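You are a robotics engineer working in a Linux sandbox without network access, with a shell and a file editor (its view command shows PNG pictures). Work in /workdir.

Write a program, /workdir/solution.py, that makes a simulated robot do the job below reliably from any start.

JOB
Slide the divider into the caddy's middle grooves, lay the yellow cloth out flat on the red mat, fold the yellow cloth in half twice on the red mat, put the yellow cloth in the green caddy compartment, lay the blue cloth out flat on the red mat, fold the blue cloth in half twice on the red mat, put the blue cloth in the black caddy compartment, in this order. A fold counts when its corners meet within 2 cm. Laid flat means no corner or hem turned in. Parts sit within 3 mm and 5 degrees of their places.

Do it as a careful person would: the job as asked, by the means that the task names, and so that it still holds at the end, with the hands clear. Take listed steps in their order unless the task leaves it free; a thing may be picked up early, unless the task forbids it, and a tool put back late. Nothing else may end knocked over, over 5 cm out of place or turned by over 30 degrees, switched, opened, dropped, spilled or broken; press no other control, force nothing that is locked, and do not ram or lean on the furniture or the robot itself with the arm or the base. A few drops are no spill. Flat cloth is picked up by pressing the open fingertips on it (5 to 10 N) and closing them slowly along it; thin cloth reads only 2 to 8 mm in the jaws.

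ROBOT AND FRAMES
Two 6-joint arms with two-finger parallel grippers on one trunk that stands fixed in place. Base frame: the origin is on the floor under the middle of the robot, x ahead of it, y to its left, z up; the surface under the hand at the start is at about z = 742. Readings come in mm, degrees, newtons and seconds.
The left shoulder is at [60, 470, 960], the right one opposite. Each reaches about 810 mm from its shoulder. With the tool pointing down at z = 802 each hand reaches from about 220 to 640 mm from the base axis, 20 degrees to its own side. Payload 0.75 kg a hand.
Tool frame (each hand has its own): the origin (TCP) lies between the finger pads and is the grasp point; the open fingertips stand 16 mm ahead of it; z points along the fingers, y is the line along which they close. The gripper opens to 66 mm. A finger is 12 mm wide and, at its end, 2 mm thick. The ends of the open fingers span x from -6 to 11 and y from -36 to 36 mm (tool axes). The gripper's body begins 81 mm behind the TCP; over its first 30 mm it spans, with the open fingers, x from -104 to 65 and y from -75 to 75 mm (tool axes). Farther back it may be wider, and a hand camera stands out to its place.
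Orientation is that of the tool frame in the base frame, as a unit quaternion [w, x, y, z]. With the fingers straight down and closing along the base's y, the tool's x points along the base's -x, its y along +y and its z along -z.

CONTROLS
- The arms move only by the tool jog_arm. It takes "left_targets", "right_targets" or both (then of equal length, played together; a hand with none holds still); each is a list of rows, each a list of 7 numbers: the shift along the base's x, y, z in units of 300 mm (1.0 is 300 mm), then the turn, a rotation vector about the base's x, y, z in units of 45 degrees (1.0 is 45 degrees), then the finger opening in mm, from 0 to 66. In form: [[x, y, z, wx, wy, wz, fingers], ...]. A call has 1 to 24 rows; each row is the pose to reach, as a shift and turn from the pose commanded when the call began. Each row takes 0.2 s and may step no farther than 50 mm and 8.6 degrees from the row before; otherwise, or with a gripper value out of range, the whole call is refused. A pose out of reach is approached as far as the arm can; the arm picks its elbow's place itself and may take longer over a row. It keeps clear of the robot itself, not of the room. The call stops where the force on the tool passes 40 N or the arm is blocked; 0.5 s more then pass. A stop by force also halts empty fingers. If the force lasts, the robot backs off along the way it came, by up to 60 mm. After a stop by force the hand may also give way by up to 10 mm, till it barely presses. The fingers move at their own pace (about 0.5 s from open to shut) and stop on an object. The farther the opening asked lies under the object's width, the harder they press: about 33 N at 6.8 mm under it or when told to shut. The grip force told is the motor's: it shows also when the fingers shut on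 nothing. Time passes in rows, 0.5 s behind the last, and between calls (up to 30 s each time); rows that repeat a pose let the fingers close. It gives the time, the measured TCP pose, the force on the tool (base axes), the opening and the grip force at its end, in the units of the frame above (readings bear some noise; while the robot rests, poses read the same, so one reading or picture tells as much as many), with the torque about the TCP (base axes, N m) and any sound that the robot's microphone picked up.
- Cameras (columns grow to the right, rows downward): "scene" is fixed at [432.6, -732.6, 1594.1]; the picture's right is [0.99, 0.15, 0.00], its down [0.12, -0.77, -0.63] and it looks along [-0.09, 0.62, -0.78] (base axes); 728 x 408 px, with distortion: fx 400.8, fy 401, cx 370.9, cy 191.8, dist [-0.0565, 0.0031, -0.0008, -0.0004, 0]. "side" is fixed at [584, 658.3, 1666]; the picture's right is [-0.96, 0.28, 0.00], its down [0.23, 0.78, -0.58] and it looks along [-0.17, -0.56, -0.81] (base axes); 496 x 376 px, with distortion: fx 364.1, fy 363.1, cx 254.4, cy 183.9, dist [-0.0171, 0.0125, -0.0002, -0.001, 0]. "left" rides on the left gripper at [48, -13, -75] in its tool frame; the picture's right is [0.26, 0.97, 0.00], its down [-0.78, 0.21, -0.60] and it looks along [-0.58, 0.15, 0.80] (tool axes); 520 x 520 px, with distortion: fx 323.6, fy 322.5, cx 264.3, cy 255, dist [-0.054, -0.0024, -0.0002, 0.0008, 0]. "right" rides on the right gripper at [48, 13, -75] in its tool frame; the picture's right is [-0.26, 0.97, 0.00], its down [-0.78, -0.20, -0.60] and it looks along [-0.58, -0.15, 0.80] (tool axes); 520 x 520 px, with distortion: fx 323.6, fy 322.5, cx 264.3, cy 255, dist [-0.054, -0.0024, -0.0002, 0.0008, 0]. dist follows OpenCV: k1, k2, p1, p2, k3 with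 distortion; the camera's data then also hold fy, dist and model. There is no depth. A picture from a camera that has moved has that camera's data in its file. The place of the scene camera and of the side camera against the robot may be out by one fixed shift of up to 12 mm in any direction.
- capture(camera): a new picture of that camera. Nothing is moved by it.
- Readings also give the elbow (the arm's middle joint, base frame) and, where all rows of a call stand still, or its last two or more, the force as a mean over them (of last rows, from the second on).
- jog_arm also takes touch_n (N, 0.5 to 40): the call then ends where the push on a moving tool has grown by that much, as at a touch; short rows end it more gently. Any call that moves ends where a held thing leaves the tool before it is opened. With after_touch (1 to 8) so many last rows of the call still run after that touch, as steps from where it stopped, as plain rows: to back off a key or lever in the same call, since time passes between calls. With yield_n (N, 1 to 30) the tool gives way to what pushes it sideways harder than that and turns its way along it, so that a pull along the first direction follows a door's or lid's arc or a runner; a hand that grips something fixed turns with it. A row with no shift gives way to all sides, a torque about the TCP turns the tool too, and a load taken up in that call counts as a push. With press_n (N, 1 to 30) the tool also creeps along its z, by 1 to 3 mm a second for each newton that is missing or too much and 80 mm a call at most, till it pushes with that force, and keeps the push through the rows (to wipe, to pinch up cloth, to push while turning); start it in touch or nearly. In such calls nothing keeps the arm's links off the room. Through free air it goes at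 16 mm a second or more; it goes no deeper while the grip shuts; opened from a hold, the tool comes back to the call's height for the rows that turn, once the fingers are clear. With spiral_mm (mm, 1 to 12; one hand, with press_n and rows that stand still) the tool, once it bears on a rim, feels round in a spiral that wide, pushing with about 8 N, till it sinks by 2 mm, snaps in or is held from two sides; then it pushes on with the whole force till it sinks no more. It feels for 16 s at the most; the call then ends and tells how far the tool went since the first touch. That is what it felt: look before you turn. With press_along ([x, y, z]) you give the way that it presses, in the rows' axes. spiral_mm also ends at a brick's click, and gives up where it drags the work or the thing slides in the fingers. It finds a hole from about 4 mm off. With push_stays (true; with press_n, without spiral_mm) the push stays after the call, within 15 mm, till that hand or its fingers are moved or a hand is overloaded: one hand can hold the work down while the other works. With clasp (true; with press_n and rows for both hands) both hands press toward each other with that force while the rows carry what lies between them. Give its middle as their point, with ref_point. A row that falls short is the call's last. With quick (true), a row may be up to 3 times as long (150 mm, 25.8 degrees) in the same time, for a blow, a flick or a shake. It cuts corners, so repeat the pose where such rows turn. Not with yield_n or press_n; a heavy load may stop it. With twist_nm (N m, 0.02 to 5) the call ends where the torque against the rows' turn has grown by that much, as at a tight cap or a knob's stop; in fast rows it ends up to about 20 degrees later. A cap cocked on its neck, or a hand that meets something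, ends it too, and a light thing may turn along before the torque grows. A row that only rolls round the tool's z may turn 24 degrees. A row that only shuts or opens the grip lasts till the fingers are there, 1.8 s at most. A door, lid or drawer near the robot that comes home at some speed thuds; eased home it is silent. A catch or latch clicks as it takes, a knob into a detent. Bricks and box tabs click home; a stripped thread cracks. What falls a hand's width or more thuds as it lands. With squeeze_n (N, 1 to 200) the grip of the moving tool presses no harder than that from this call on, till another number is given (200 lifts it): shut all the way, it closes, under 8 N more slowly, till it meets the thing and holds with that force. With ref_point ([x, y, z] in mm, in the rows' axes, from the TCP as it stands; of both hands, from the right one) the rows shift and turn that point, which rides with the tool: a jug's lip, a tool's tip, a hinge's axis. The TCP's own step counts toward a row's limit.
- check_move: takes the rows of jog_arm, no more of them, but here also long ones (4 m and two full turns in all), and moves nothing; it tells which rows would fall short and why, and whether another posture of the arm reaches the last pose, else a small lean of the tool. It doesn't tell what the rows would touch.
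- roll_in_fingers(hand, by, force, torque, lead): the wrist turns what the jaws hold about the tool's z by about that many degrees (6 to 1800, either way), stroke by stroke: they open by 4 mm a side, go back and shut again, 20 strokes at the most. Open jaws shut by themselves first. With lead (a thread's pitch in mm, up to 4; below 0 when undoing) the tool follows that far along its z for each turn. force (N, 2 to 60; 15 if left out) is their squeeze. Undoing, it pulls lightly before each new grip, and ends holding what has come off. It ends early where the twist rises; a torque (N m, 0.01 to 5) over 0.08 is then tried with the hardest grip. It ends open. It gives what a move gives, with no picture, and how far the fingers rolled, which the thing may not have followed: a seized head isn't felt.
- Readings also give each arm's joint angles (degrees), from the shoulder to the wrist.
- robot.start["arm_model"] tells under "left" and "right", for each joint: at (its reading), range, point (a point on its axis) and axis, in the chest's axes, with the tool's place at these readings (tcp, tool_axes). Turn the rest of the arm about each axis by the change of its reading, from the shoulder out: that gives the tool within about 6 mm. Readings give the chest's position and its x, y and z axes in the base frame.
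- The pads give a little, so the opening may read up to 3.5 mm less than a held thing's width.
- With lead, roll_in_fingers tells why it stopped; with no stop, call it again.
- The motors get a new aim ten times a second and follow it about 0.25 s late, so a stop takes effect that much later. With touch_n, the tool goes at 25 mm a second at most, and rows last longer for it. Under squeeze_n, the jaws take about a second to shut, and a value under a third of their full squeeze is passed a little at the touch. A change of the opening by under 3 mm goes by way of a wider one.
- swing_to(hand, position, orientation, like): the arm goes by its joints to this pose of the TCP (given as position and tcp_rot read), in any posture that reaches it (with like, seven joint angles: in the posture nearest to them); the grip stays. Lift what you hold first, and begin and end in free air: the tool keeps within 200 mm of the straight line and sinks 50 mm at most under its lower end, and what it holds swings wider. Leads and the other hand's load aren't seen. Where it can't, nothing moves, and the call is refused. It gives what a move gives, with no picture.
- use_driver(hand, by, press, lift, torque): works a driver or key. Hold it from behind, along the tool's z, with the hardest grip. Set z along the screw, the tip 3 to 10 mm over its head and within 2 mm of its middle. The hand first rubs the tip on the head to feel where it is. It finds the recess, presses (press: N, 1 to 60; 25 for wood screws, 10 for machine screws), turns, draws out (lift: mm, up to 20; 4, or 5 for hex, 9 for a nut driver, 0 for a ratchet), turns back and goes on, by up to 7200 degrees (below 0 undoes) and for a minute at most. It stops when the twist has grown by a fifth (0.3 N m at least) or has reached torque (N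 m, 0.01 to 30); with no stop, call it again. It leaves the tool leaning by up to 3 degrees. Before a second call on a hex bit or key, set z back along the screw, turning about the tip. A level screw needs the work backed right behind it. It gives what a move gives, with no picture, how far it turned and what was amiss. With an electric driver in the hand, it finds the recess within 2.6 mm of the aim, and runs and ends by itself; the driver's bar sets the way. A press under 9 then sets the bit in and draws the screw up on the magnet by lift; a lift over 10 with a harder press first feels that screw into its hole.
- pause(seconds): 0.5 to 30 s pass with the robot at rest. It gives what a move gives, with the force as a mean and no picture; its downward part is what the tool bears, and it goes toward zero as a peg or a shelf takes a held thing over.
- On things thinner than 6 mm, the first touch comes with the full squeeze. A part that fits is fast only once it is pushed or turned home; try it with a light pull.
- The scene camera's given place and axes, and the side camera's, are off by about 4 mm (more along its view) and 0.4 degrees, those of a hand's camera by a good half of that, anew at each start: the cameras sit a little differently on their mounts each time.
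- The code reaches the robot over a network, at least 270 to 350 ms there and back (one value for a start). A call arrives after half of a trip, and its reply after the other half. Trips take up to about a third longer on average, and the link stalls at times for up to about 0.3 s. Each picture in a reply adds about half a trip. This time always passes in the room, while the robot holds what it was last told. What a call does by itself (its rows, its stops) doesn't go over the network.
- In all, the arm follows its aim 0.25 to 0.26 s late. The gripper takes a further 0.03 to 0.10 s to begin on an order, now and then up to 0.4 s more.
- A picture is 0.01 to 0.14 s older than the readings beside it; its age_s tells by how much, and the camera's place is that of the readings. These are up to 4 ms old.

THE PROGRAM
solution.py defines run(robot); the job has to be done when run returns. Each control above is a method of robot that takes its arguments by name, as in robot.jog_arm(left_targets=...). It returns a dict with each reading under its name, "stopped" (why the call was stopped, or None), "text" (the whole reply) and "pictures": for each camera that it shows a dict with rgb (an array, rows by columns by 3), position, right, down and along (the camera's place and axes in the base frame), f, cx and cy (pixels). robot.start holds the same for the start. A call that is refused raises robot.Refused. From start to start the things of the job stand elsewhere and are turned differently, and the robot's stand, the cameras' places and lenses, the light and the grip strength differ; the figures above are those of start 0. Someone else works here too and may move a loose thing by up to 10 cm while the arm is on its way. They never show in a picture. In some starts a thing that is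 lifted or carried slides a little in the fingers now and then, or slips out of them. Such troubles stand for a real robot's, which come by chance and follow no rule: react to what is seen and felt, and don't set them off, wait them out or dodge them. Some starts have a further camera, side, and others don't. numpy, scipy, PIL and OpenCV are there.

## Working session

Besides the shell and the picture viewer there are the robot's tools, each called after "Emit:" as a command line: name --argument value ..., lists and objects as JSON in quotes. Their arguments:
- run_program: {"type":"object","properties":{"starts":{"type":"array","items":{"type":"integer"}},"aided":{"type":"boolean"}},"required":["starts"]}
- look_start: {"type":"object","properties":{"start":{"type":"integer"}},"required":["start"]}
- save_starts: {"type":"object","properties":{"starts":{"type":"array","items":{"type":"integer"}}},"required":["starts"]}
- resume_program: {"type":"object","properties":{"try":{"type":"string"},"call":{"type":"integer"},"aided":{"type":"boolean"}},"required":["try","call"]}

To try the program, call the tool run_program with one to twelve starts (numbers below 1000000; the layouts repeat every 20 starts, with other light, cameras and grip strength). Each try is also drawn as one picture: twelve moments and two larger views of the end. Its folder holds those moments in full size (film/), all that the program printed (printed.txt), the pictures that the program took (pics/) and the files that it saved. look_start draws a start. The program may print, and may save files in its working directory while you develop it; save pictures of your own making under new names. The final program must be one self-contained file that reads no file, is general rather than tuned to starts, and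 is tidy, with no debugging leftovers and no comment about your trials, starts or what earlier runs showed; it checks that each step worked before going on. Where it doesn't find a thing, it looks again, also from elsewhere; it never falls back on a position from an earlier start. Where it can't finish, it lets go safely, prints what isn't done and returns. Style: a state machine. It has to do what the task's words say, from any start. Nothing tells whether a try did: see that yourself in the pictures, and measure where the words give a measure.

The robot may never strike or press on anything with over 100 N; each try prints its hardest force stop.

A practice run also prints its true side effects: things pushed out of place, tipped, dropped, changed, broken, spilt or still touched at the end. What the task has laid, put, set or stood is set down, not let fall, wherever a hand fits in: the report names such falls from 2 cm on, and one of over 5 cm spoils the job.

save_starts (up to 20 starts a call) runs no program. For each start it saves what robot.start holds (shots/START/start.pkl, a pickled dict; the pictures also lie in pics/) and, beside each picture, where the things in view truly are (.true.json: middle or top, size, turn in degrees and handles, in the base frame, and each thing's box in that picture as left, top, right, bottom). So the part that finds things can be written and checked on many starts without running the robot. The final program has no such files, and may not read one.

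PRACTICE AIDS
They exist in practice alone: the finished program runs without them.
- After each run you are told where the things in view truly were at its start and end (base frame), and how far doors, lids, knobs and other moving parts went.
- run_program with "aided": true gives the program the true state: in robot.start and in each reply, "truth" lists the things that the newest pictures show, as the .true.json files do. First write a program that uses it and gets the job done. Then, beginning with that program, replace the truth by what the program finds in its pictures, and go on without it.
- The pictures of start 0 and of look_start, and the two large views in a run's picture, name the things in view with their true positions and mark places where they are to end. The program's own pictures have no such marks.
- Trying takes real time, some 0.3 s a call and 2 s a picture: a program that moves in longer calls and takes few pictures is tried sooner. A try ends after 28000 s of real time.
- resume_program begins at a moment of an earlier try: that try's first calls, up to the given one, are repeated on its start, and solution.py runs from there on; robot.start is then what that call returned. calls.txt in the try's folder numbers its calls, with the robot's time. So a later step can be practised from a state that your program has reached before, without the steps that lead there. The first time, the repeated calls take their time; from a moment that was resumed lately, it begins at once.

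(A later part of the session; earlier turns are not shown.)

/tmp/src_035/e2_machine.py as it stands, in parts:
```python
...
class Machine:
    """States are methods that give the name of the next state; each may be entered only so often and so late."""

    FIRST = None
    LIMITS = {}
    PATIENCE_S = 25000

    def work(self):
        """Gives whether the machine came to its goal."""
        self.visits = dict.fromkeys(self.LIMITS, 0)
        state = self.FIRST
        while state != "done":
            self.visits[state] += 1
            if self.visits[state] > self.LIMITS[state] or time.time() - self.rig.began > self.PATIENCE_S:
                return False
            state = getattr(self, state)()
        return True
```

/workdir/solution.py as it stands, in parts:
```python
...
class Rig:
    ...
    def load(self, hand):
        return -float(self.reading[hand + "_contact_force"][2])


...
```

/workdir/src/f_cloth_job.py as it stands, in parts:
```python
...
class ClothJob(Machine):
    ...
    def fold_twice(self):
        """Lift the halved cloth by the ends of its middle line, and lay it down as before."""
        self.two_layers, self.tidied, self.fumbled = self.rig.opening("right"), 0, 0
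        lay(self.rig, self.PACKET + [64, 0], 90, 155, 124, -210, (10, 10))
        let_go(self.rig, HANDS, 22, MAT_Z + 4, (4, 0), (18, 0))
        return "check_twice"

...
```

View /workdir/pics/o.png

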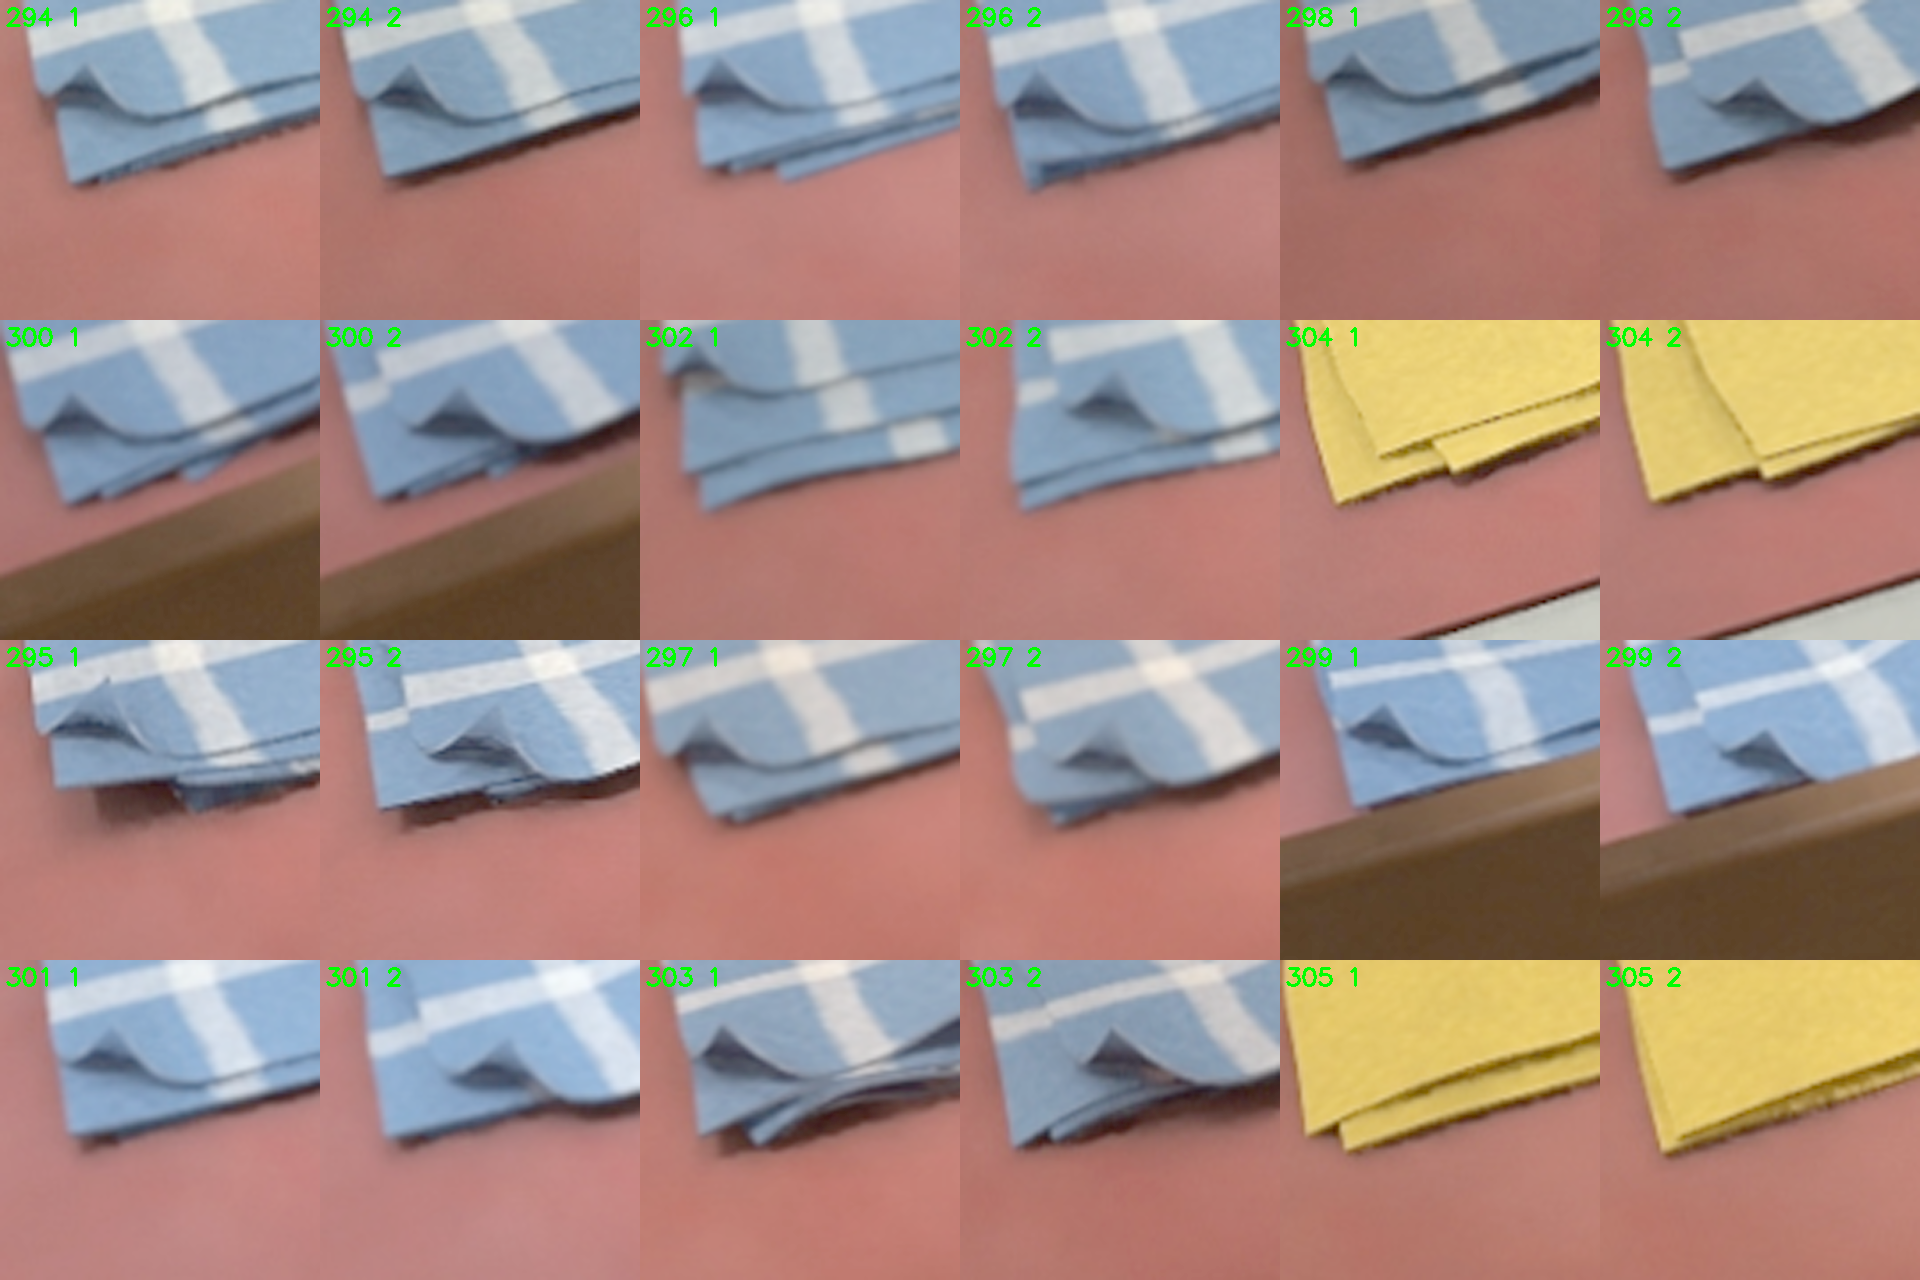

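```bash
cd /workdir; cp -r src /tmp/src_036; sed -i 's/let_go(self.rig, HANDS, 22, MAT_Z + 4, (4, 0), (18, 0))/let_go(self.rig, HANDS, 14, MAT_Z + 7, (4, 0), (26, 0))/' src/f_cloth_job.py; sed -i 's/PATIENCE_S = 25000/PATIENCE_S = 4250/' src/e2_machine.py; sh dev/build.sh; python3 -c "import solution; print(solution.run, solution.Machine.PATIENCE_S)"; grep -n "(26, 0)" solution.py; grep -nE "truth|experiment|open\(|pickle|say\(|snap\(|STATE\[" solution.py; python3 -m pyflakes solution.py 2>&1 | head; cat src/e2_machine.py | head -30; tail -45 solution.py; cp solution.py /tmp/solution_037.py
```

```text
<function run at 0x7f6e8174b600> 4250
1957:        let_go(self.rig, HANDS, 14, MAT_Z + 7, (4, 0), (26, 0))
364:    """One arm's geometry, and a model of how far its readings lie from the truth.
python3.13: No module named pyflakes


# ---------------------------------------------------------------- state machines

class Machine:
    """States are methods that give the name of the next state; each may be entered only so often and so late."""

    FIRST = None
    LIMITS = {}
    PATIENCE_S = 4250

    def work(self):
        """Gives whether the machine came to its goal."""
        self.visits = dict.fromkeys(self.LIMITS, 0)
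        state = self.FIRST
        while state != "done":
            self.visits[state] += 1
            if self.visits[state] > self.LIMITS[state] or time.time() - self.rig.began > self.PATIENCE_S:
                return False
            state = getattr(self, state)()
        return True

    def find_mat(self):
        rig, attempt = self.rig, self.visits["find_mat"] - 1
        if attempt:
            rig.move({hand: Pose([380, side * (640 - 120 * attempt), 1060], -side * (45 + 15 * attempt))
                      for hand, side in SIDE.items()})
        mats = [find_mat(rig.picture(camera)) for camera in (HANDS if attempt > 1 else rig.fixed)]
        mats = [mat for mat in mats if mat]
        if not mats:
            return "find_mat"
        self.mat = Frame(np.mean([mat.origin for mat in mats], axis=0), np.mean([mat.yaw for mat in mats]))
        rig.calibrate(self.mat)
        return "set_divider"

    def set_divider(self):
        job = DividerJob(self.rig, self.mat)
        worked = job.work()
        self.caddy, self.green_side = job.caddy, job.green_side
        return self.after("set_divider", worked)

    def stow(self, colour, side):
        job = ClothJob(self.rig, self.mat, self.caddy, colour, side)
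        worked = job.work()
        self.flaws += [flaw for flaw, stayed in job.flaws.items() if stayed and worked]
        return worked

    def stow_yellow(self):
        return self.after("stow_yellow", self.stow("yellow", self.green_side))

    def stow_blue(self):
        return self.after("stow_blue", self.stow("blue", -self.green_side))


def run(robot):
    rig = Rig(robot)
    job = Job(rig)
    try:
        job.work()
    except robot.Refused as refusal:
        print("A move was refused:", refusal)
    let_go(rig, [hand for hand in HANDS if rig.arms[hand].grip == 0], OPEN)
    for hand in HANDS:
        rig.park(hand)
    left = job.flaws + list(job.to_do.values())
    print("Not done: " + "; ".join(left) if left else "The job is done.")
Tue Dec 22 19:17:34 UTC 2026
```

Emit:
run_program --starts '[306,307,308,309,310,311,312,313,314,315,316,317]'

```text
start 306: the program ran to its end; ended at 1218 s after 527 calls; force stops 0; side effects: none; picture: runs/037_start306/film.png
truly, at the start (base frame, mm): divider middle [385.0, -253.0, 770.0], turned 9.0 degrees; yellow cloth middle [319.0, 320.0, 761.0]; red mat top [400.0, 0.0, 742.0], turned -90.0 degrees; green caddy compartment top [297.0, -405.0, 747.0], turned -90.0 degrees; blue cloth middle [538.0, 335.0, 757.0]; black caddy compartment top [513.0, -405.0, 747.0], turned -90.0 degrees; slotted rest middle [385.0, -253.0, 749.0], turned 9.0 degrees; wooden caddy middle [405.0, -405.0, 761.0], turned -90.0 degrees
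truly, at the end (base frame, mm): divider middle [404.0, -410.0, 771.0], turned 90.0 degrees; yellow cloth middle [290.0, -404.0, 750.0]; red mat top [400.0, 0.0, 742.0], turned -90.0 degrees; green caddy compartment top [296.0, -411.0, 747.0], turned -90.0 degrees; blue cloth middle [510.0, 29.0, 753.0]; black caddy compartment top [512.0, -411.0, 747.0], turned -90.0 degrees; wooden caddy middle [404.0, -411.0, 761.0], turned -90.0 degrees; slotted rest middle [385.0, -254.0, 749.0], turned 9.0 degrees; battery tea light middle [270.0, -660.0, 758.0], turned -90.0 degrees; toadstool roof middle [440.0, -715.0, 768.0], turned -90.0 degrees
Not done: laying out, folding and stowing the blue cloth

start 307: the program ran to its end; ended at 1062 s after 444 calls; force stops 0; side effects: dusting cloth is still touched; picture: runs/037_start307/film.png
truly, at the start (base frame, mm): divider middle [372.0, -253.0, 770.0], turned -2.0 degrees; yellow cloth middle [319.0, 320.0, 761.0]; red mat top [400.0, 0.0, 742.0], turned -90.0 degrees; green caddy compartment top [297.0, -405.0, 747.0], turned -90.0 degrees; blue cloth middle [538.0, 335.0, 757.0]; black caddy compartment top [513.0, -405.0, 747.0], turned -90.0 degrees; slotted rest middle [372.0, -253.0, 749.0], turned -2.0 degrees; wooden caddy middle [405.0, -405.0, 761.0], turned -90.0 degrees
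truly, at the end (base frame, mm): divider middle [405.0, -409.0, 771.0], turned 90.0 degrees; yellow cloth middle [286.0, -402.0, 752.0]; red mat top [400.0, 0.0, 742.0], turned -90.0 degrees; green caddy compartment top [297.0, -409.0, 747.0], turned -90.0 degrees; blue cloth middle [377.0, -390.0, 971.0]; black caddy compartment top [513.0, -410.0, 747.0], turned -90.0 degrees; wooden caddy middle [405.0, -410.0, 761.0], turned -90.0 degrees; slotted rest middle [371.0, -258.0, 749.0], turned -3.0 degrees; battery tea light middle [270.0, -660.0, 758.0], turned -90.0 degrees
Not done: laying out, folding and stowing the blue cloth

start 308: the program ran to its end; ended at 839 s after 379 calls; force stops 0; side effects: none; picture: runs/037_start308/film.png
truly, at the start (base frame, mm): divider middle [326.0, -246.0, 770.0], turned -8.0 degrees; yellow cloth middle [319.0, 320.0, 761.0]; red mat top [400.0, 0.0, 742.0], turned -90.0 degrees; green caddy compartment top [297.0, -405.0, 747.0], turned -90.0 degrees; blue cloth middle [538.0, 335.0, 757.0]; black caddy compartment top [513.0, -405.0, 747.0], turned -90.0 degrees; slotted rest middle [326.0, -246.0, 749.0], turned -8.0 degrees; wooden caddy middle [405.0, -405.0, 761.0], turned -90.0 degrees
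truly, at the end (base frame, mm): divider middle [407.0, -408.0, 771.0], turned 90.0 degrees; yellow cloth middle [292.0, -400.0, 751.0]; red mat top [400.0, 0.0, 742.0], turned -90.0 degrees; green caddy compartment top [298.0, -408.0, 747.0], turned -90.0 degrees; blue cloth middle [515.0, -401.0, 750.0]; black caddy compartment top [514.0, -408.0, 747.0], turned -90.0 degrees; wooden caddy middle [406.0, -408.0, 761.0], turned -90.0 degrees; slotted rest middle [325.0, -248.0, 749.0], turned -8.0 degrees; battery tea light middle [270.0, -660.0, 758.0], turned -90.0 degrees; toadstool roof middle [440.0, -715.0, 768.0], turned -90.0 degrees
The job is done.

start 309: the program ran to its end; ended at 1052 s after 450 calls; force stops 0; side effects: none; picture: runs/037_start309/film.png
truly, at the start (base frame, mm): divider middle [356.0, -261.0, 770.0], turned 1.0 degrees; yellow cloth middle [319.0, 320.0, 761.0]; red mat top [400.0, 0.0, 742.0], turned -90.0 degrees; green caddy compartment top [297.0, -405.0, 747.0], turned -90.0 degrees; blue cloth middle [538.0, 335.0, 757.0]; black caddy compartment top [513.0, -405.0, 747.0], turned -90.0 degrees; slotted rest middle [356.0, -261.0, 749.0], turned 1.0 degrees
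truly, at the end (base frame, mm): divider middle [404.0, -410.0, 771.0], turned 90.0 degrees; yellow cloth middle [364.0, 17.0, 747.0]; red mat top [400.0, 0.0, 742.0], turned -90.0 degrees; green caddy compartment top [296.0, -409.0, 747.0], turned -90.0 degrees; blue cloth middle [538.0, 335.0, 757.0]; black caddy compartment top [512.0, -410.0, 747.0], turned -90.0 degrees; wooden caddy middle [404.0, -410.0, 761.0], turned -90.0 degrees; slotted rest middle [356.0, -260.0, 749.0], turned 1.0 degrees; battery tea light middle [270.0, -660.0, 758.0], turned -90.0 degrees; toadstool roof middle [440.0, -715.0, 768.0], turned -90.0 degrees
Not done: laying out, folding and stowing the yellow cloth; laying out, folding and stowing the blue cloth

start 310: the program ran to its end; ended at 803 s after 378 calls; force stops 0; side effects: none; picture: runs/037_start310/film.png
truly, at the start (base frame, mm): divider middle [356.0, -254.0, 770.0], turned -8.0 degrees; yellow cloth middle [319.0, 320.0, 761.0]; red mat top [400.0, 0.0, 742.0], turned -90.0 degrees; green caddy compartment top [297.0, -405.0, 747.0], turned -90.0 degrees; blue cloth middle [538.0, 335.0, 757.0]; black caddy compartment top [513.0, -405.0, 747.0], turned -90.0 degrees; slotted rest middle [356.0, -254.0, 749.0], turned -8.0 degrees
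truly, at the end (base frame, mm): divider middle [406.0, -411.0, 771.0], turned 90.0 degrees; yellow cloth middle [294.0, -407.0, 750.0]; red mat top [400.0, 0.0, 742.0], turned -90.0 degrees; green caddy compartment top [297.0, -410.0, 747.0], turned -90.0 degrees; blue cloth middle [509.0, -406.0, 750.0]; black caddy compartment top [513.0, -411.0, 747.0], turned -90.0 degrees; wooden caddy middle [405.0, -411.0, 761.0], turned -90.0 degrees; slotted rest middle [356.0, -255.0, 749.0], turned -8.0 degrees; battery tea light middle [270.0, -660.0, 758.0], turned -90.0 degrees; toadstool roof middle [440.0, -715.0, 768.0], turned -90.0 degrees
The job is done.

start 311: the program ran to its end; ended at 927 s after 420 calls; force stops 0; side effects: none; picture: runs/037_start311/film.png
truly, at the start (base frame, mm): divider middle [333.0, -190.0, 770.0], turned 1.0 degrees; yellow cloth middle [369.0, 370.0, 761.0]; red mat top [450.0, 50.0, 742.0], turned -90.0 degrees; green caddy compartment top [347.0, -355.0, 747.0], turned -90.0 degrees; blue cloth middle [588.0, 385.0, 757.0]; black caddy compartment top [563.0, -355.0, 747.0], turned -90.0 degrees; slotted rest middle [333.0, -190.0, 749.0], turned 1.0 degrees; wooden caddy middle [455.0, -355.0, 761.0], turned -90.0 degrees
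truly, at the end (base frame, mm): divider middle [456.0, -364.0, 771.0], turned 90.0 degrees; yellow cloth middle [351.0, -364.0, 756.0]; red mat top [450.0, 50.0, 742.0], turned -90.0 degrees; green caddy compartment top [348.0, -364.0, 747.0], turned -90.0 degrees; blue cloth middle [564.0, -361.0, 750.0]; black caddy compartment top [564.0, -364.0, 747.0], turned -90.0 degrees; wooden caddy middle [456.0, -364.0, 761.0], turned -90.0 degrees; slotted rest middle [332.0, -192.0, 749.0], turned 1.0 degrees; battery tea light middle [320.0, -610.0, 758.0], turned -90.0 degrees; house wall middle [320.0, -705.0, 771.0], turned -90.0 degrees; toadstool roof middle [490.0, -665.0, 768.0], turned -90.0 degrees
The job is done.

start 312: the program ran to its end; ended at 926 s after 418 calls; force stops 0; side effects: none; picture: runs/037_start312/film.png
truly, at the start (base frame, mm): divider middle [296.0, -251.0, 770.0], turned 8.0 degrees; yellow cloth middle [319.0, 320.0, 761.0]; red mat top [400.0, 0.0, 742.0], turned -90.0 degrees; green caddy compartment top [297.0, -405.0, 747.0], turned -90.0 degrees; blue cloth middle [538.0, 335.0, 757.0]; black caddy compartment top [513.0, -405.0, 747.0], turned -90.0 degrees; slotted rest middle [296.0, -251.0, 749.0], turned 8.0 degrees
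truly, at the end (base frame, mm): divider middle [401.0, -410.0, 771.0], turned 89.0 degrees; yellow cloth middle [288.0, -405.0, 750.0]; red mat top [400.0, 0.0, 742.0], turned -90.0 degrees; green caddy compartment top [293.0, -410.0, 747.0], turned -91.0 degrees; blue cloth middle [507.0, -406.0, 750.0]; black caddy compartment top [509.0, -412.0, 747.0], turned -91.0 degrees; wooden caddy middle [401.0, -411.0, 761.0], turned -91.0 degrees; slotted rest middle [296.0, -253.0, 749.0], turned 8.0 degrees; battery tea light middle [270.0, -660.0, 758.0], turned -90.0 degrees; toadstool roof middle [440.0, -715.0, 768.0], turned -90.0 degrees; house wall middle [270.0, -755.0, 771.0], turned -90.0 degrees
The job is done.

start 313: the program ran to its end; ended at 797 s after 359 calls; force stops 0; side effects: none; picture: runs/037_start313/film.png
truly, at the start (base frame, mm): divider middle [336.0, -243.0, 770.0], turned 5.0 degrees; yellow cloth middle [369.0, 320.0, 761.0]; red mat top [450.0, 0.0, 742.0], turned -90.0 degrees; green caddy compartment top [347.0, -405.0, 747.0], turned -90.0 degrees; blue cloth middle [588.0, 335.0, 757.0]; black caddy compartment top [563.0, -405.0, 747.0], turned -90.0 degrees; slotted rest middle [336.0, -243.0, 749.0], turned 5.0 degrees; wooden caddy middle [455.0, -405.0, 761.0], turned -90.0 degrees
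truly, at the end (base frame, mm): divider middle [454.0, -413.0, 771.0], turned 90.0 degrees; yellow cloth middle [342.0, -407.0, 750.0]; red mat top [450.0, 0.0, 742.0], turned -90.0 degrees; green caddy compartment top [346.0, -412.0, 747.0], turned -90.0 degrees; blue cloth middle [557.0, -406.0, 750.0]; black caddy compartment top [562.0, -413.0, 747.0], turned -90.0 degrees; wooden caddy middle [454.0, -413.0, 761.0], turned -90.0 degrees; slotted rest middle [337.0, -244.0, 749.0], turned 5.0 degrees; battery tea light middle [320.0, -660.0, 758.0], turned -90.0 degrees
The job is done.

start 314: the program ran to its end; ended at 1201 s after 511 calls; force stops 0; side effects: none; picture: runs/037_start314/film.png
truly, at the start (base frame, mm): divider middle [423.0, -242.0, 770.0], turned -3.0 degrees; yellow cloth middle [319.0, 320.0, 761.0]; red mat top [400.0, 0.0, 742.0], turned -90.0 degrees; green caddy compartment top [297.0, -405.0, 747.0], turned -90.0 degrees; blue cloth middle [538.0, 335.0, 757.0]; black caddy compartment top [513.0, -405.0, 747.0], turned -90.0 degrees; slotted rest middle [423.0, -242.0, 749.0], turned -3.0 degrees; wooden caddy middle [405.0, -405.0, 761.0], turned -90.0 degrees
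truly, at the end (base frame, mm): divider middle [406.0, -408.0, 771.0], turned 90.0 degrees; yellow cloth middle [413.0, 12.0, 747.0]; red mat top [400.0, 0.0, 742.0], turned -90.0 degrees; green caddy compartment top [298.0, -407.0, 747.0], turned -90.0 degrees; blue cloth middle [538.0, 335.0, 757.0]; black caddy compartment top [514.0, -407.0, 747.0], turned -90.0 degrees; wooden caddy middle [406.0, -407.0, 761.0], turned -90.0 degrees; slotted rest middle [423.0, -241.0, 749.0], turned -3.0 degrees; battery tea light middle [270.0, -660.0, 758.0], turned -90.0 degrees; toadstool roof middle [440.0, -715.0, 768.0], turned -90.0 degrees
Not done: laying out, folding and stowing the yellow cloth; laying out, folding and stowing the blue cloth

start 315: the program ran to its end; ended at 1396 s after 621 calls; force stops 0; side effects: none; picture: runs/037_start315/film.png
truly, at the start (base frame, mm): divider middle [369.0, -237.0, 770.0], turned 0.0 degrees; yellow cloth middle [319.0, 320.0, 761.0]; red mat top [400.0, 0.0, 742.0], turned -90.0 degrees; green caddy compartment top [297.0, -405.0, 747.0], turned -90.0 degrees; blue cloth middle [538.0, 335.0, 757.0]; black caddy compartment top [513.0, -405.0, 747.0], turned -90.0 degrees; slotted rest middle [369.0, -237.0, 749.0], turned 0.0 degrees; wooden caddy middle [405.0, -405.0, 761.0], turned -90.0 degrees
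truly, at the end (base frame, mm): divider middle [402.0, -413.0, 771.0], turned 90.0 degrees; yellow cloth middle [443.0, 2.0, 748.0]; red mat top [400.0, 0.0, 742.0], turned -90.0 degrees; green caddy compartment top [294.0, -412.0, 747.0], turned -90.0 degrees; blue cloth middle [538.0, 335.0, 757.0]; black caddy compartment top [510.0, -413.0, 747.0], turned -90.0 degrees; wooden caddy middle [402.0, -413.0, 761.0], turned -90.0 degrees; slotted rest middle [369.0, -237.0, 749.0], turned 0.0 degrees; battery tea light middle [270.0, -660.0, 758.0], turned -90.0 degrees; toadstool roof middle [440.0, -715.0, 768.0], turned -90.0 degrees
Not done: laying out, folding and stowing the yellow cloth; laying out, folding and stowing the blue cloth

start 316: the program ran to its end; ended at 940 s after 436 calls; force stops 0; side effects: none; picture: runs/037_start316/film.png
truly, at the start (base frame, mm): divider middle [321.0, -254.0, 770.0], turned 9.0 degrees; yellow cloth middle [319.0, 320.0, 761.0]; red mat top [400.0, 0.0, 742.0], turned -90.0 degrees; green caddy compartment top [297.0, -405.0, 747.0], turned -90.0 degrees; blue cloth middle [538.0, 335.0, 757.0]; black caddy compartment top [513.0, -405.0, 747.0], turned -90.0 degrees; slotted rest middle [321.0, -254.0, 749.0], turned 9.0 degrees; wooden caddy middle [405.0, -405.0, 761.0], turned -90.0 degrees
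truly, at the end (base frame, mm): divider middle [409.0, -415.0, 771.0], turned 90.0 degrees; yellow cloth middle [298.0, -408.0, 750.0]; red mat top [400.0, 0.0, 742.0], turned -90.0 degrees; green caddy compartment top [300.0, -415.0, 747.0], turned -90.0 degrees; blue cloth middle [516.0, -407.0, 750.0]; black caddy compartment top [516.0, -414.0, 747.0], turned -90.0 degrees; wooden caddy middle [408.0, -414.0, 761.0], turned -90.0 degrees; slotted rest middle [321.0, -254.0, 749.0], turned 9.0 degrees; battery tea light middle [270.0, -660.0, 758.0], turned -90.0 degrees; toadstool roof middle [440.0, -715.0, 768.0], turned -90.0 degrees
The job is done.

start 317: the program ran to its end; ended at 876 s after 409 calls; force stops 0; side effects: none; picture: runs/037_start317/film.png
truly, at the start (base frame, mm): divider middle [344.0, -245.0, 770.0], turned -1.0 degrees; yellow cloth middle [319.0, 320.0, 761.0]; red mat top [400.0, 0.0, 742.0], turned -90.0 degrees; green caddy compartment top [297.0, -405.0, 747.0], turned -90.0 degrees; blue cloth middle [538.0, 335.0, 757.0]; black caddy compartment top [513.0, -405.0, 747.0], turned -90.0 degrees; slotted rest middle [344.0, -245.0, 749.0], turned -1.0 degrees; wooden caddy middle [405.0, -405.0, 761.0], turned -90.0 degrees
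truly, at the end (base frame, mm): divider middle [406.0, -408.0, 771.0], turned 90.0 degrees; yellow cloth middle [290.0, -400.0, 750.0]; red mat top [400.0, 0.0, 742.0], turned -90.0 degrees; green caddy compartment top [297.0, -407.0, 747.0], turned -90.0 degrees; blue cloth middle [510.0, -401.0, 750.0]; black caddy compartment top [513.0, -408.0, 747.0], turned -90.0 degrees; wooden caddy middle [405.0, -408.0, 761.0], turned -90.0 degrees; slotted rest middle [344.0, -246.0, 749.0], turned -1.0 degrees; battery tea light middle [270.0, -660.0, 758.0], turned -90.0 degrees; toadstool roof middle [440.0, -715.0, 768.0], turned -90.0 degrees
The job is done.
```

```bash
cd /workdir; sed -i 's/PATIENCE_S = 4250/PATIENCE_S = 25000/' src/e2_machine.py; sh dev/build.sh; diff solution.py /tmp/solution_037.py; python3 -c "import solution"; rm -f pics/o.png; cat > dev/t41.py <<'E'
import glob, cv2, numpy as np, json
rows=[]
def tile(f,t):
    im=cv2.resize(cv2.imread(f),(330,330)); cv2.putText(im,t,(5,25),0,.8,(0,255,0),2); return im
ims=[]
for k in (308,310,311,312,313,316,317):
    fs=sorted(glob.glob('/workdir/runs/037_start%d/pics/*right.png'%k)+glob.glob('/workdir/runs/037_start%d/pics/*right.jpg'%k))
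    def pos(f):
        try: return json.load(open(f[:-4]+'.json'))['position']
        except Exception: return [0,0,0]
    P=[pos(f) for f in fs]
    hi=[i for i,p in enumerate(P) if p[1]<-280 and p[2]>1080 and i>len(P)*0.3 and i+1<len(P) and P[i+1][1]<-150 and P[i+1][2]<950 and abs(p[2]-P[-2][2])<25 and abs(p[0]-(P[-2][0]-216))<45]
    i=hi[-1] if hi else len(fs)-4
    ims+=[tile(fs[i],'%d y'%k),tile(fs[i+1],'%d y'%k),tile(fs[-1],'%d b'%k)]
for k in (306,307,309,314,315,311):
    f=sorted(glob.glob('/workdir/runs/037_start%d/film/*'%k))[-1]; ims.append(tile(f,'%d end'%k))
fs=sorted(glob.glob('/workdir/runs/037_start307/pics/*right.[pj][np]g'))
ims+=[tile(f,'307') for f in fs[-3:]]
cv2.imwrite('/workdir/pics/o.png',np.vstack([np.hstack(ims[i:i+6]) for i in range(0,30,6)]))
E
timeout 30 python3 dev/t41.py; ls runs/037_start307/film | tail -4; ls runs/037_start307/pics | tail -4; tail -12 runs/037_start307/calls.txt | cut -c1-160; grep -n -A22 "^def let_go" solution.py
```

```text
1211c1211
<     PATIENCE_S = 25000
---
>     PATIENCE_S = 4250
08_706s.png
09_877s.png
10_955s.png
11_1062s.png
480_right.json
480_right.png
482_right.json
482_right.png
433 1010.6 s jog_arm
434 1010.9 s capture
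435 1013.4 s jog_arm
436 1014.8 s jog_arm
437 1016.5 s jog_arm
438 1039.8 s jog_arm
439 1041.3 s jog_arm
440 1042.8 s jog_arm
441 1046.9 s jog_arm
442 1054.7 s jog_arm
443 1058.5 s jog_arm
444 1061.9 s jog_arm
1190:def let_go(rig, hands, opening, z=MAT_Z + 4, away=(0.0, 0.0), onward=(0.0, 0.0)):
1191-    """Bring the fingertips onward and down to a height, open them in passing, and draw them away out of the cloth."""
1192-    ways = {}
1193-    for hand in hands:
1194-        now = rig.pose(hand)
1195-        upright = now.but(lean=(0, 0)) if now.tip[2] > z + 60 and rig.clearance({}) > 90 else now
1196-        down = upright.with_tip_at(at(now.tip[:2] + onward, min(z, now.tip[2])))
1197-        opened = down.but(grip=opening, by=at(onward, 0) / 2)
1198-        ways[hand] = [down, opened, opened, opened.but(by=at(away, 0) - 20 * down.matrix[:, 2]),
1199-                      opened.but(by=at(away, 30) - 45 * down.matrix[:, 2])]
1200-    if ways and rig.move(ways, step=36):
1201-        rig.jog({hand: [rig.read(hand).but(grip=opening, by=height * UP) for height in (0, 0, 0, 25, 50)] for hand in hands})
1202-
1203-
1204-# ---------------------------------------------------------------- state machines
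1205-
1206-class Machine:
1207-    """States are methods that give the name of the next state; each may be entered only so often and so late."""
1208-
1209-    FIRST = None
1210-    LIMITS = {}
1211-    PATIENCE_S = 25000
1212-
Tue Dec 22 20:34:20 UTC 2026
```

View /workdir/pics/o.png

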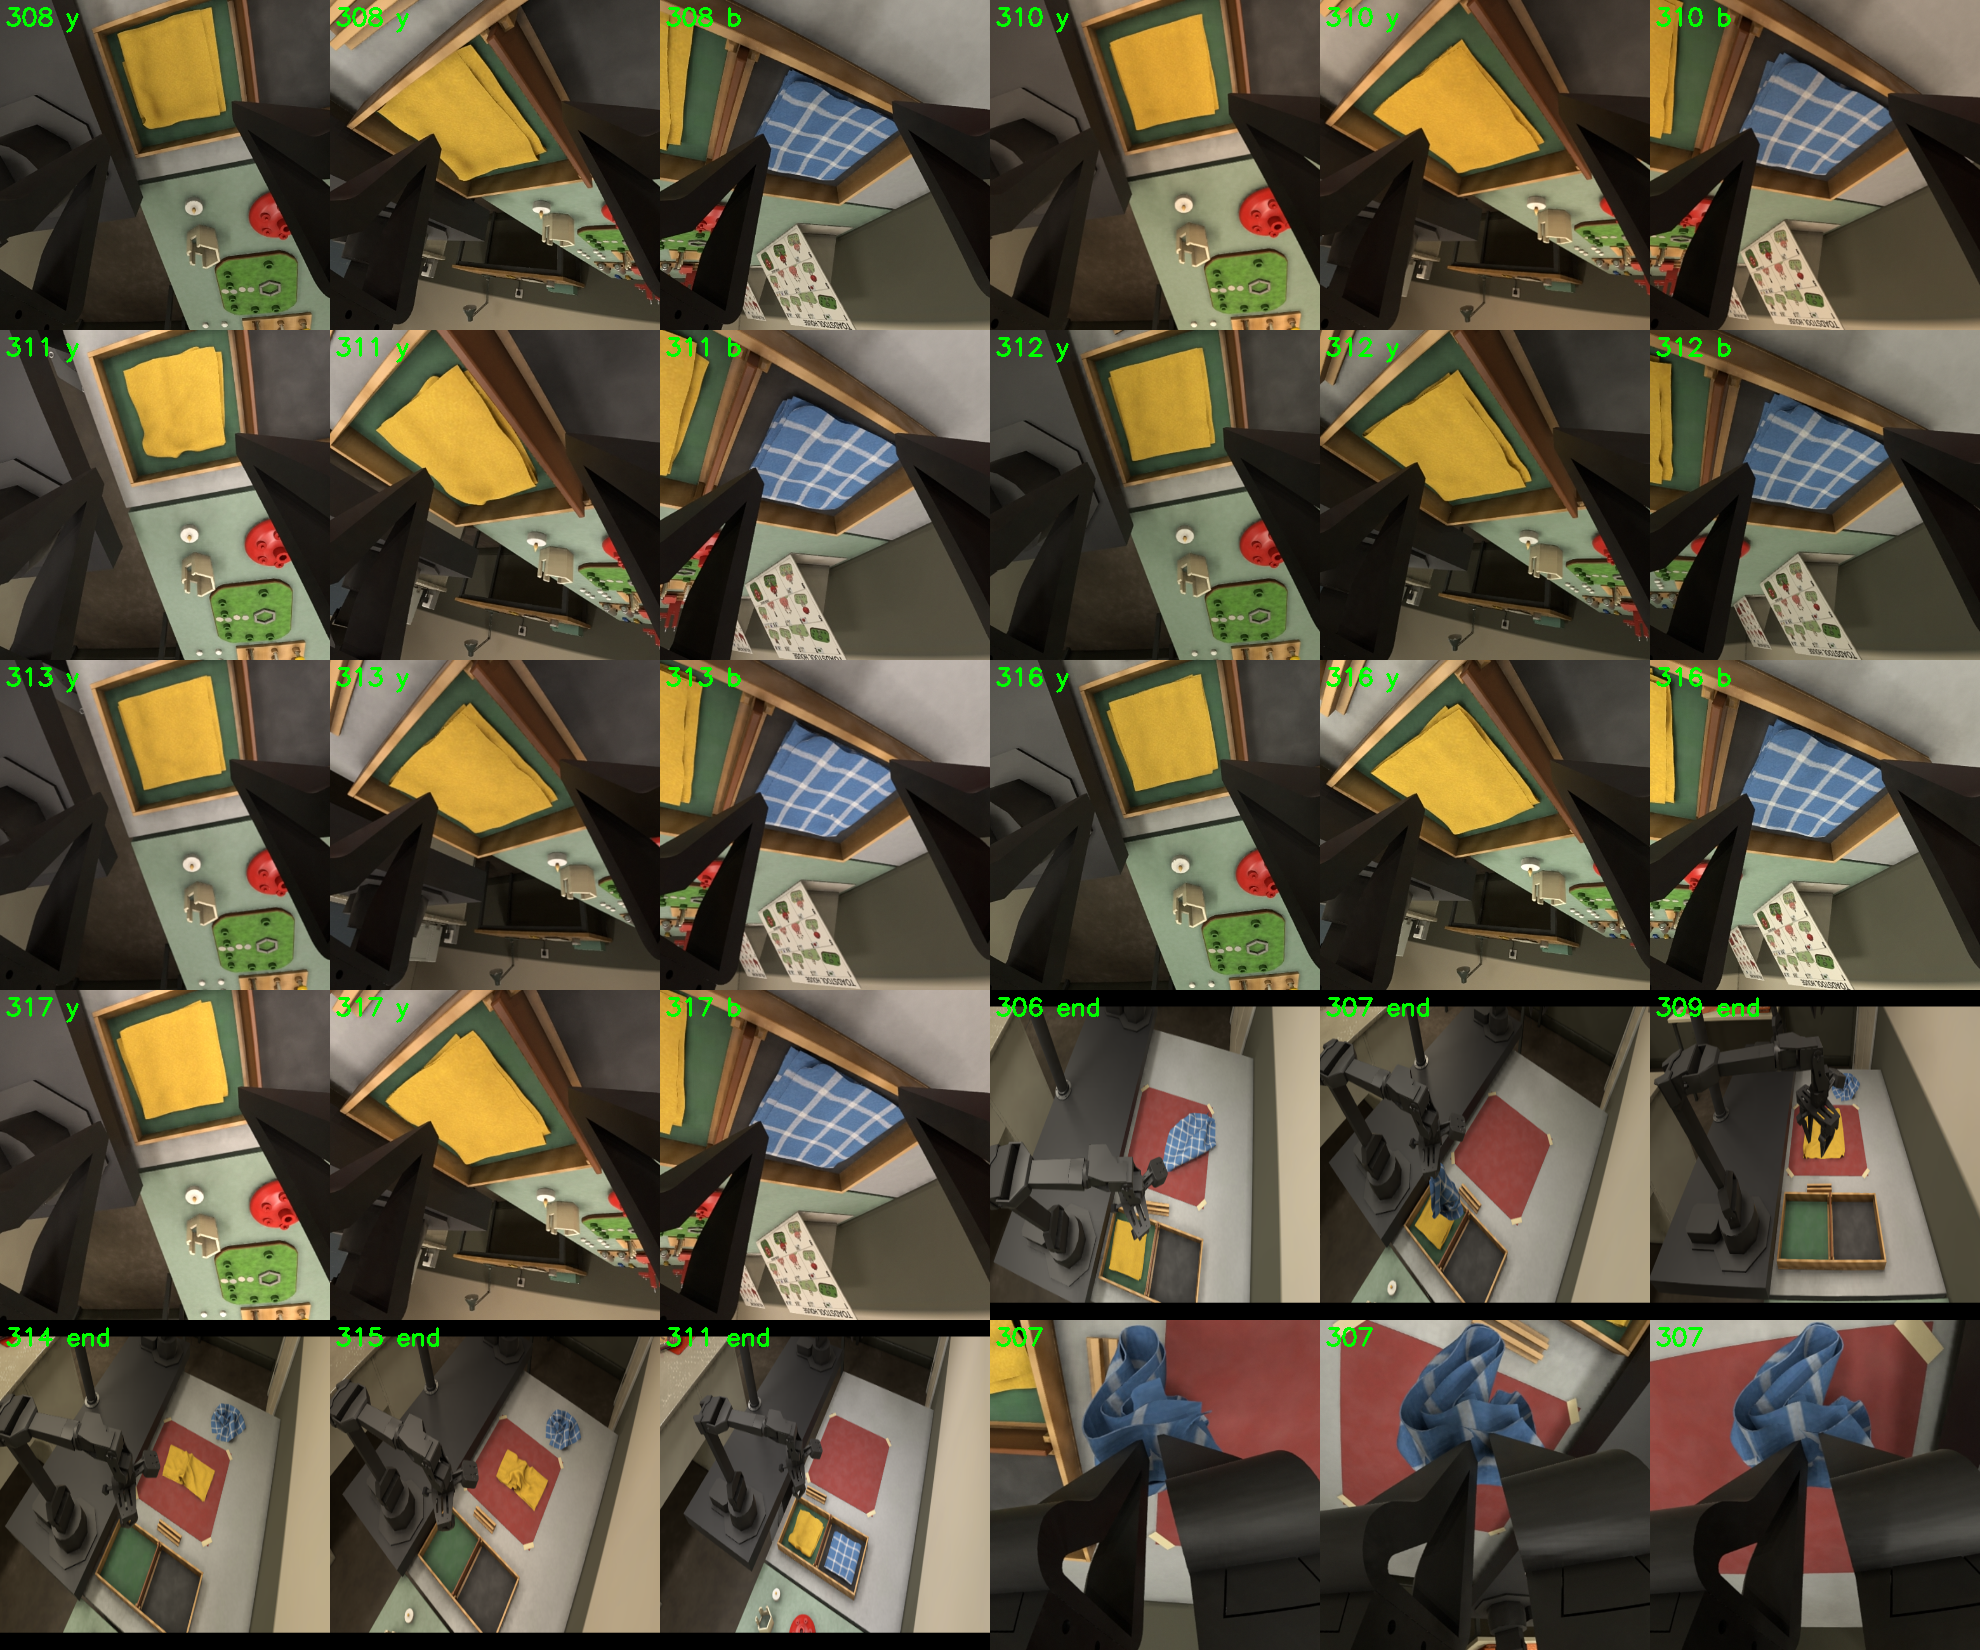

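```bash
cd /workdir; rm -f pics/o.png; cat > dev/t42.py <<'E'
import glob, cv2, numpy as np, json
def J(f): return json.load(open(f[:-4]+'.json'))
def rect(f,uv,t):
    j=J(f); P=np.array(j['position']); R=np.array([j['right'],j['down'],j['along']]); fx=j.get('f',j.get('fx'))
    d=R.T@np.array([(uv[0]*520/330-j['cx'])/fx,(uv[1]*520/330-j['cy'])/fx,1]); c=P+d*(753-P[2])/d[2]
    g=np.mgrid[-40:40:.3,-40:40:.3]; W=np.dstack([c[0]-g[0],c[1]-g[1],0*g[0]+753]); q=(W-P)@R.T
    im=cv2.remap(cv2.imread(f),(q[...,0]/q[...,2]*fx+j['cx']).astype('f'),(q[...,1]/q[...,2]*fx+j['cy']).astype('f'),cv2.INTER_CUBIC)
    cv2.line(im,(8,258),(8+67,258),(255,255,255),2); cv2.putText(im,t,(5,20),0,.6,(0,255,0),2); return im
Y=[];B=[]
for k,y,b in ((308,(140,47),(128,72)),(310,(143,42),(130,55)),(311,(125,38),(128,68)),(312,(135,45),(132,66)),(313,(140,46),(135,65)),(316,(135,46),(125,64)),(317,(132,47),(128,60))):
    fs=sorted(glob.glob('/workdir/runs/037_start%d/pics/*right.png'%k)); P=[J(f)['position'] for f in fs]
    i=[i for i,p in enumerate(P) if p[1]<-280 and p[2]>1080 and i>len(P)*0.3 and i+1<len(P) and P[i+1][1]<-150 and P[i+1][2]<950 and abs(p[2]-P[-2][2])<25 and abs(p[0]-(P[-2][0]-216))<45][-1]
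    Y.append(rect(fs[i+1],y,'%d'%k)); B.append(rect(fs[-1],b,'%d'%k))
fs=sorted(glob.glob('/workdir/runs/037_start307/pics/*right.png'))[-14:]
T=[]
for f in fs:
    im=cv2.resize(cv2.imread(f),(267,267)); cv2.putText(im,'307 '+f.split('/')[-1][:3],(5,20),0,.6,(0,255,0),2); T.append(im)
cv2.imwrite('/workdir/pics/o.png',np.vstack([np.hstack(Y),np.hstack(B),np.hstack(T[:7]),np.hstack(T[7:])]))
E
timeout 20 python3 dev/t42.py; for s in 306 307 309 314 315 308; do echo $s $(stat -c %y runs/037_start$s/printed.txt | cut -c12-19) $(stat -c %y $(ls runs/037_start$s/pics/*.png | sed -n '1p;$p') | cut -c12-19); done
```

```text
306 20:31:18 00:00:00 00:00:00
307 20:32:38 00:00:00 00:00:00
309 20:30:15 00:00:00 00:00:00
314 20:30:33 00:00:00 00:00:00
315 20:31:24 00:00:00 00:00:00
308 19:58:43 00:00:00 00:00:00
```

View /workdir/pics/o.png

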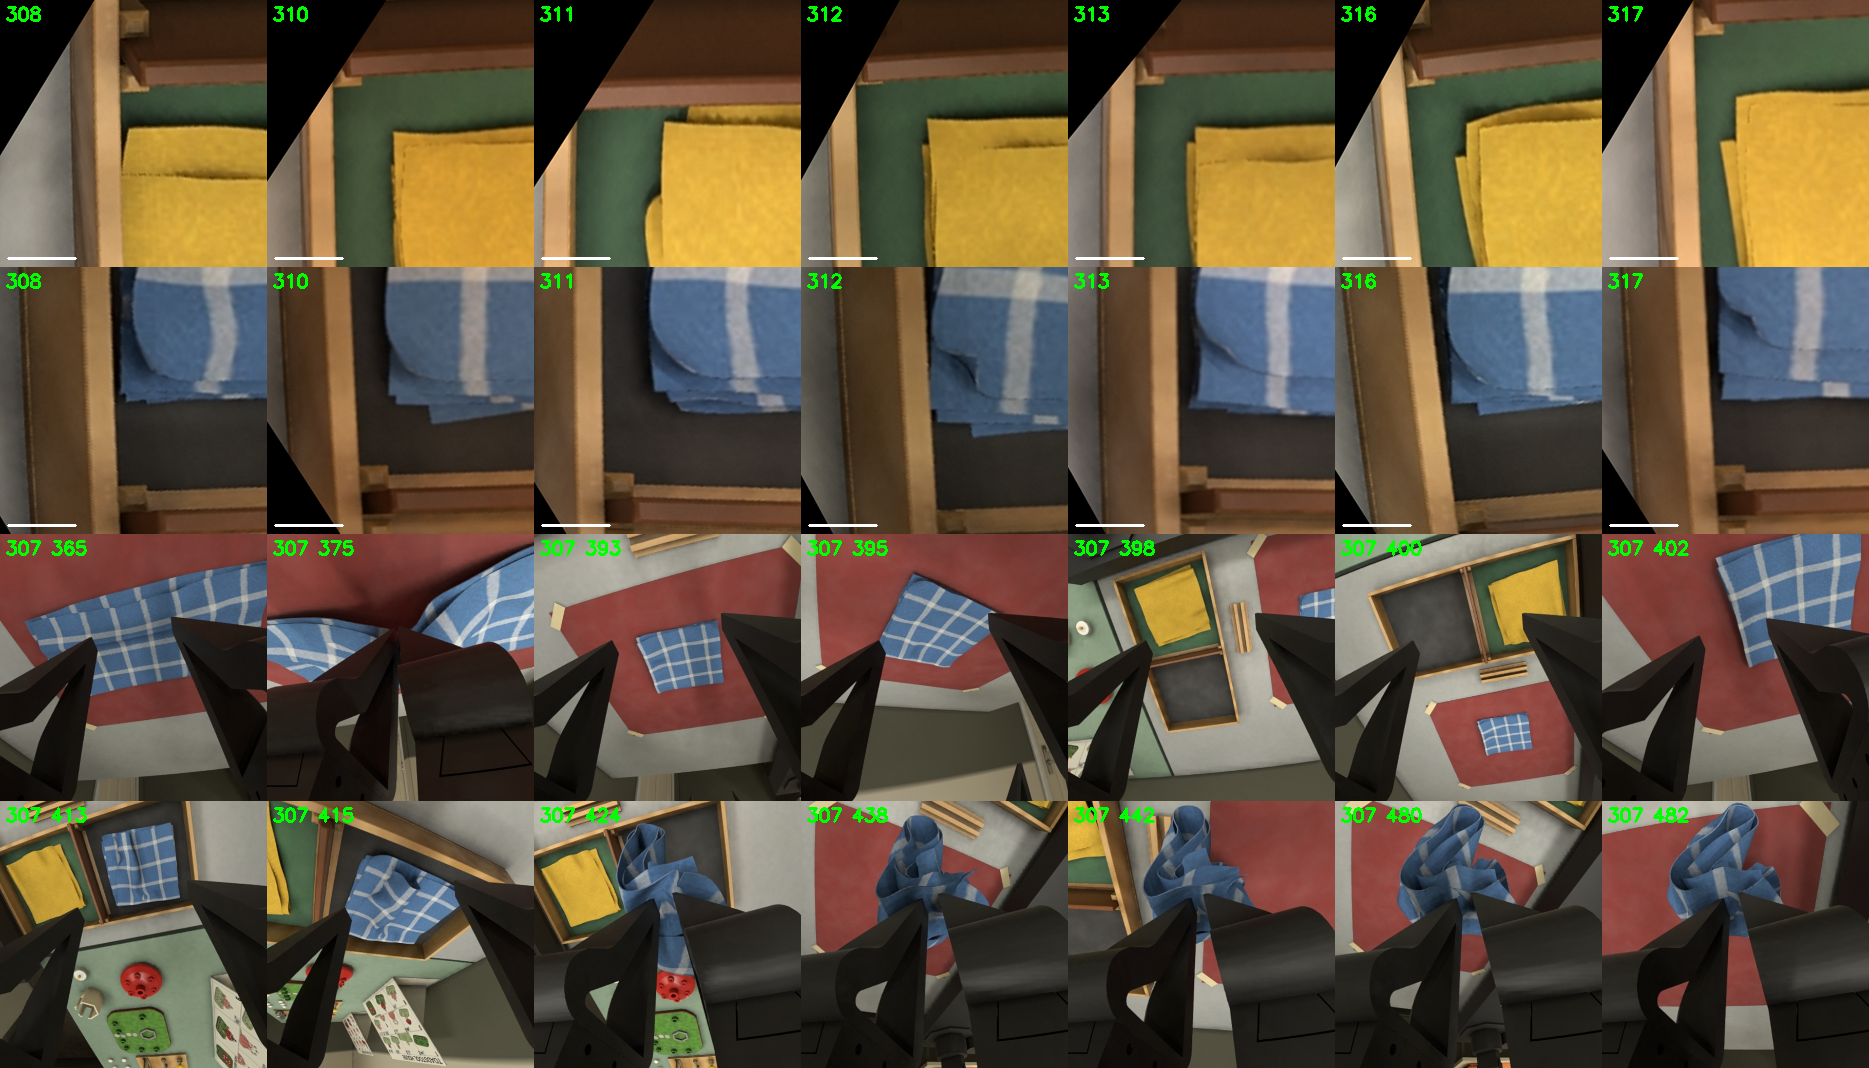

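```bash
cd /workdir; rm -f pics/o.png; cat > dev/t43.py <<'E'
import glob, cv2, numpy as np, json
def C(f):
    j=json.load(open(f[:-4]+'.json')); return np.array(j['position']),np.array([j['right'],j['down'],j['along']]),j.get('f',j.get('fx')),j['cx'],j['cy']
def rect(f,f2,uv,t):
    P,R,fx,cx,cy=C(f); d=R.T@np.array([(uv[0]*520/330-cx)/fx,(uv[1]*520/330-cy)/fx,1]); c=P+d*(753-P[2])/d[2]
    P,R,fx,cx,cy=C(f2)
    g=np.mgrid[-40:40:.3,-40:40:.3]; W=np.dstack([c[0]-g[0],c[1]-g[1],0*g[0]+753]); q=(W-P)@R.T
    x,y=q[...,0]/q[...,2],q[...,1]/q[...,2]; s=1-.054*(x*x+y*y)
    im=cv2.remap(cv2.imread(f2),(x*s*fx+cx).astype('f'),(y*s*fx+cy).astype('f'),cv2.INTER_CUBIC)
    cv2.line(im,(8,258),(75,258),(255,255,255),2); cv2.putText(im,t,(5,20),0,.6,(0,255,0),2); return im
Y=[];B=[]
for k,y,b in ((308,(140,47),(128,72)),(310,(143,42),(130,55)),(311,(125,38),(128,68)),(312,(135,45),(132,66)),(313,(140,46),(135,65)),(316,(135,46),(125,64)),(317,(132,47),(128,60))):
    fs=sorted(glob.glob('/workdir/runs/037_start%d/pics/*right.png'%k)); P=[C(f)[0] for f in fs]
    i=[i for i,p in enumerate(P) if p[1]<-280 and p[2]>1080 and i>len(P)*0.3 and i+1<len(P) and P[i+1][1]<-150 and P[i+1][2]<950 and abs(p[2]-P[-2][2])<25 and abs(p[0]-(P[-2][0]-216))<45][-1]
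    Y.append(rect(fs[i+1],fs[i],y,'%d'%k)); B.append(rect(fs[-1],fs[-2],b,'%d'%k))
cv2.imwrite('/workdir/pics/o.png',np.vstack([np.hstack(Y),np.hstack(B)]))
E
timeout 20 python3 dev/t43.py; diff solution.py /tmp/solution_037.py; python3 -c "import solution; print('ok')"
```

```text
1211c1211
<     PATIENCE_S = 25000
---
>     PATIENCE_S = 4250
ok
```

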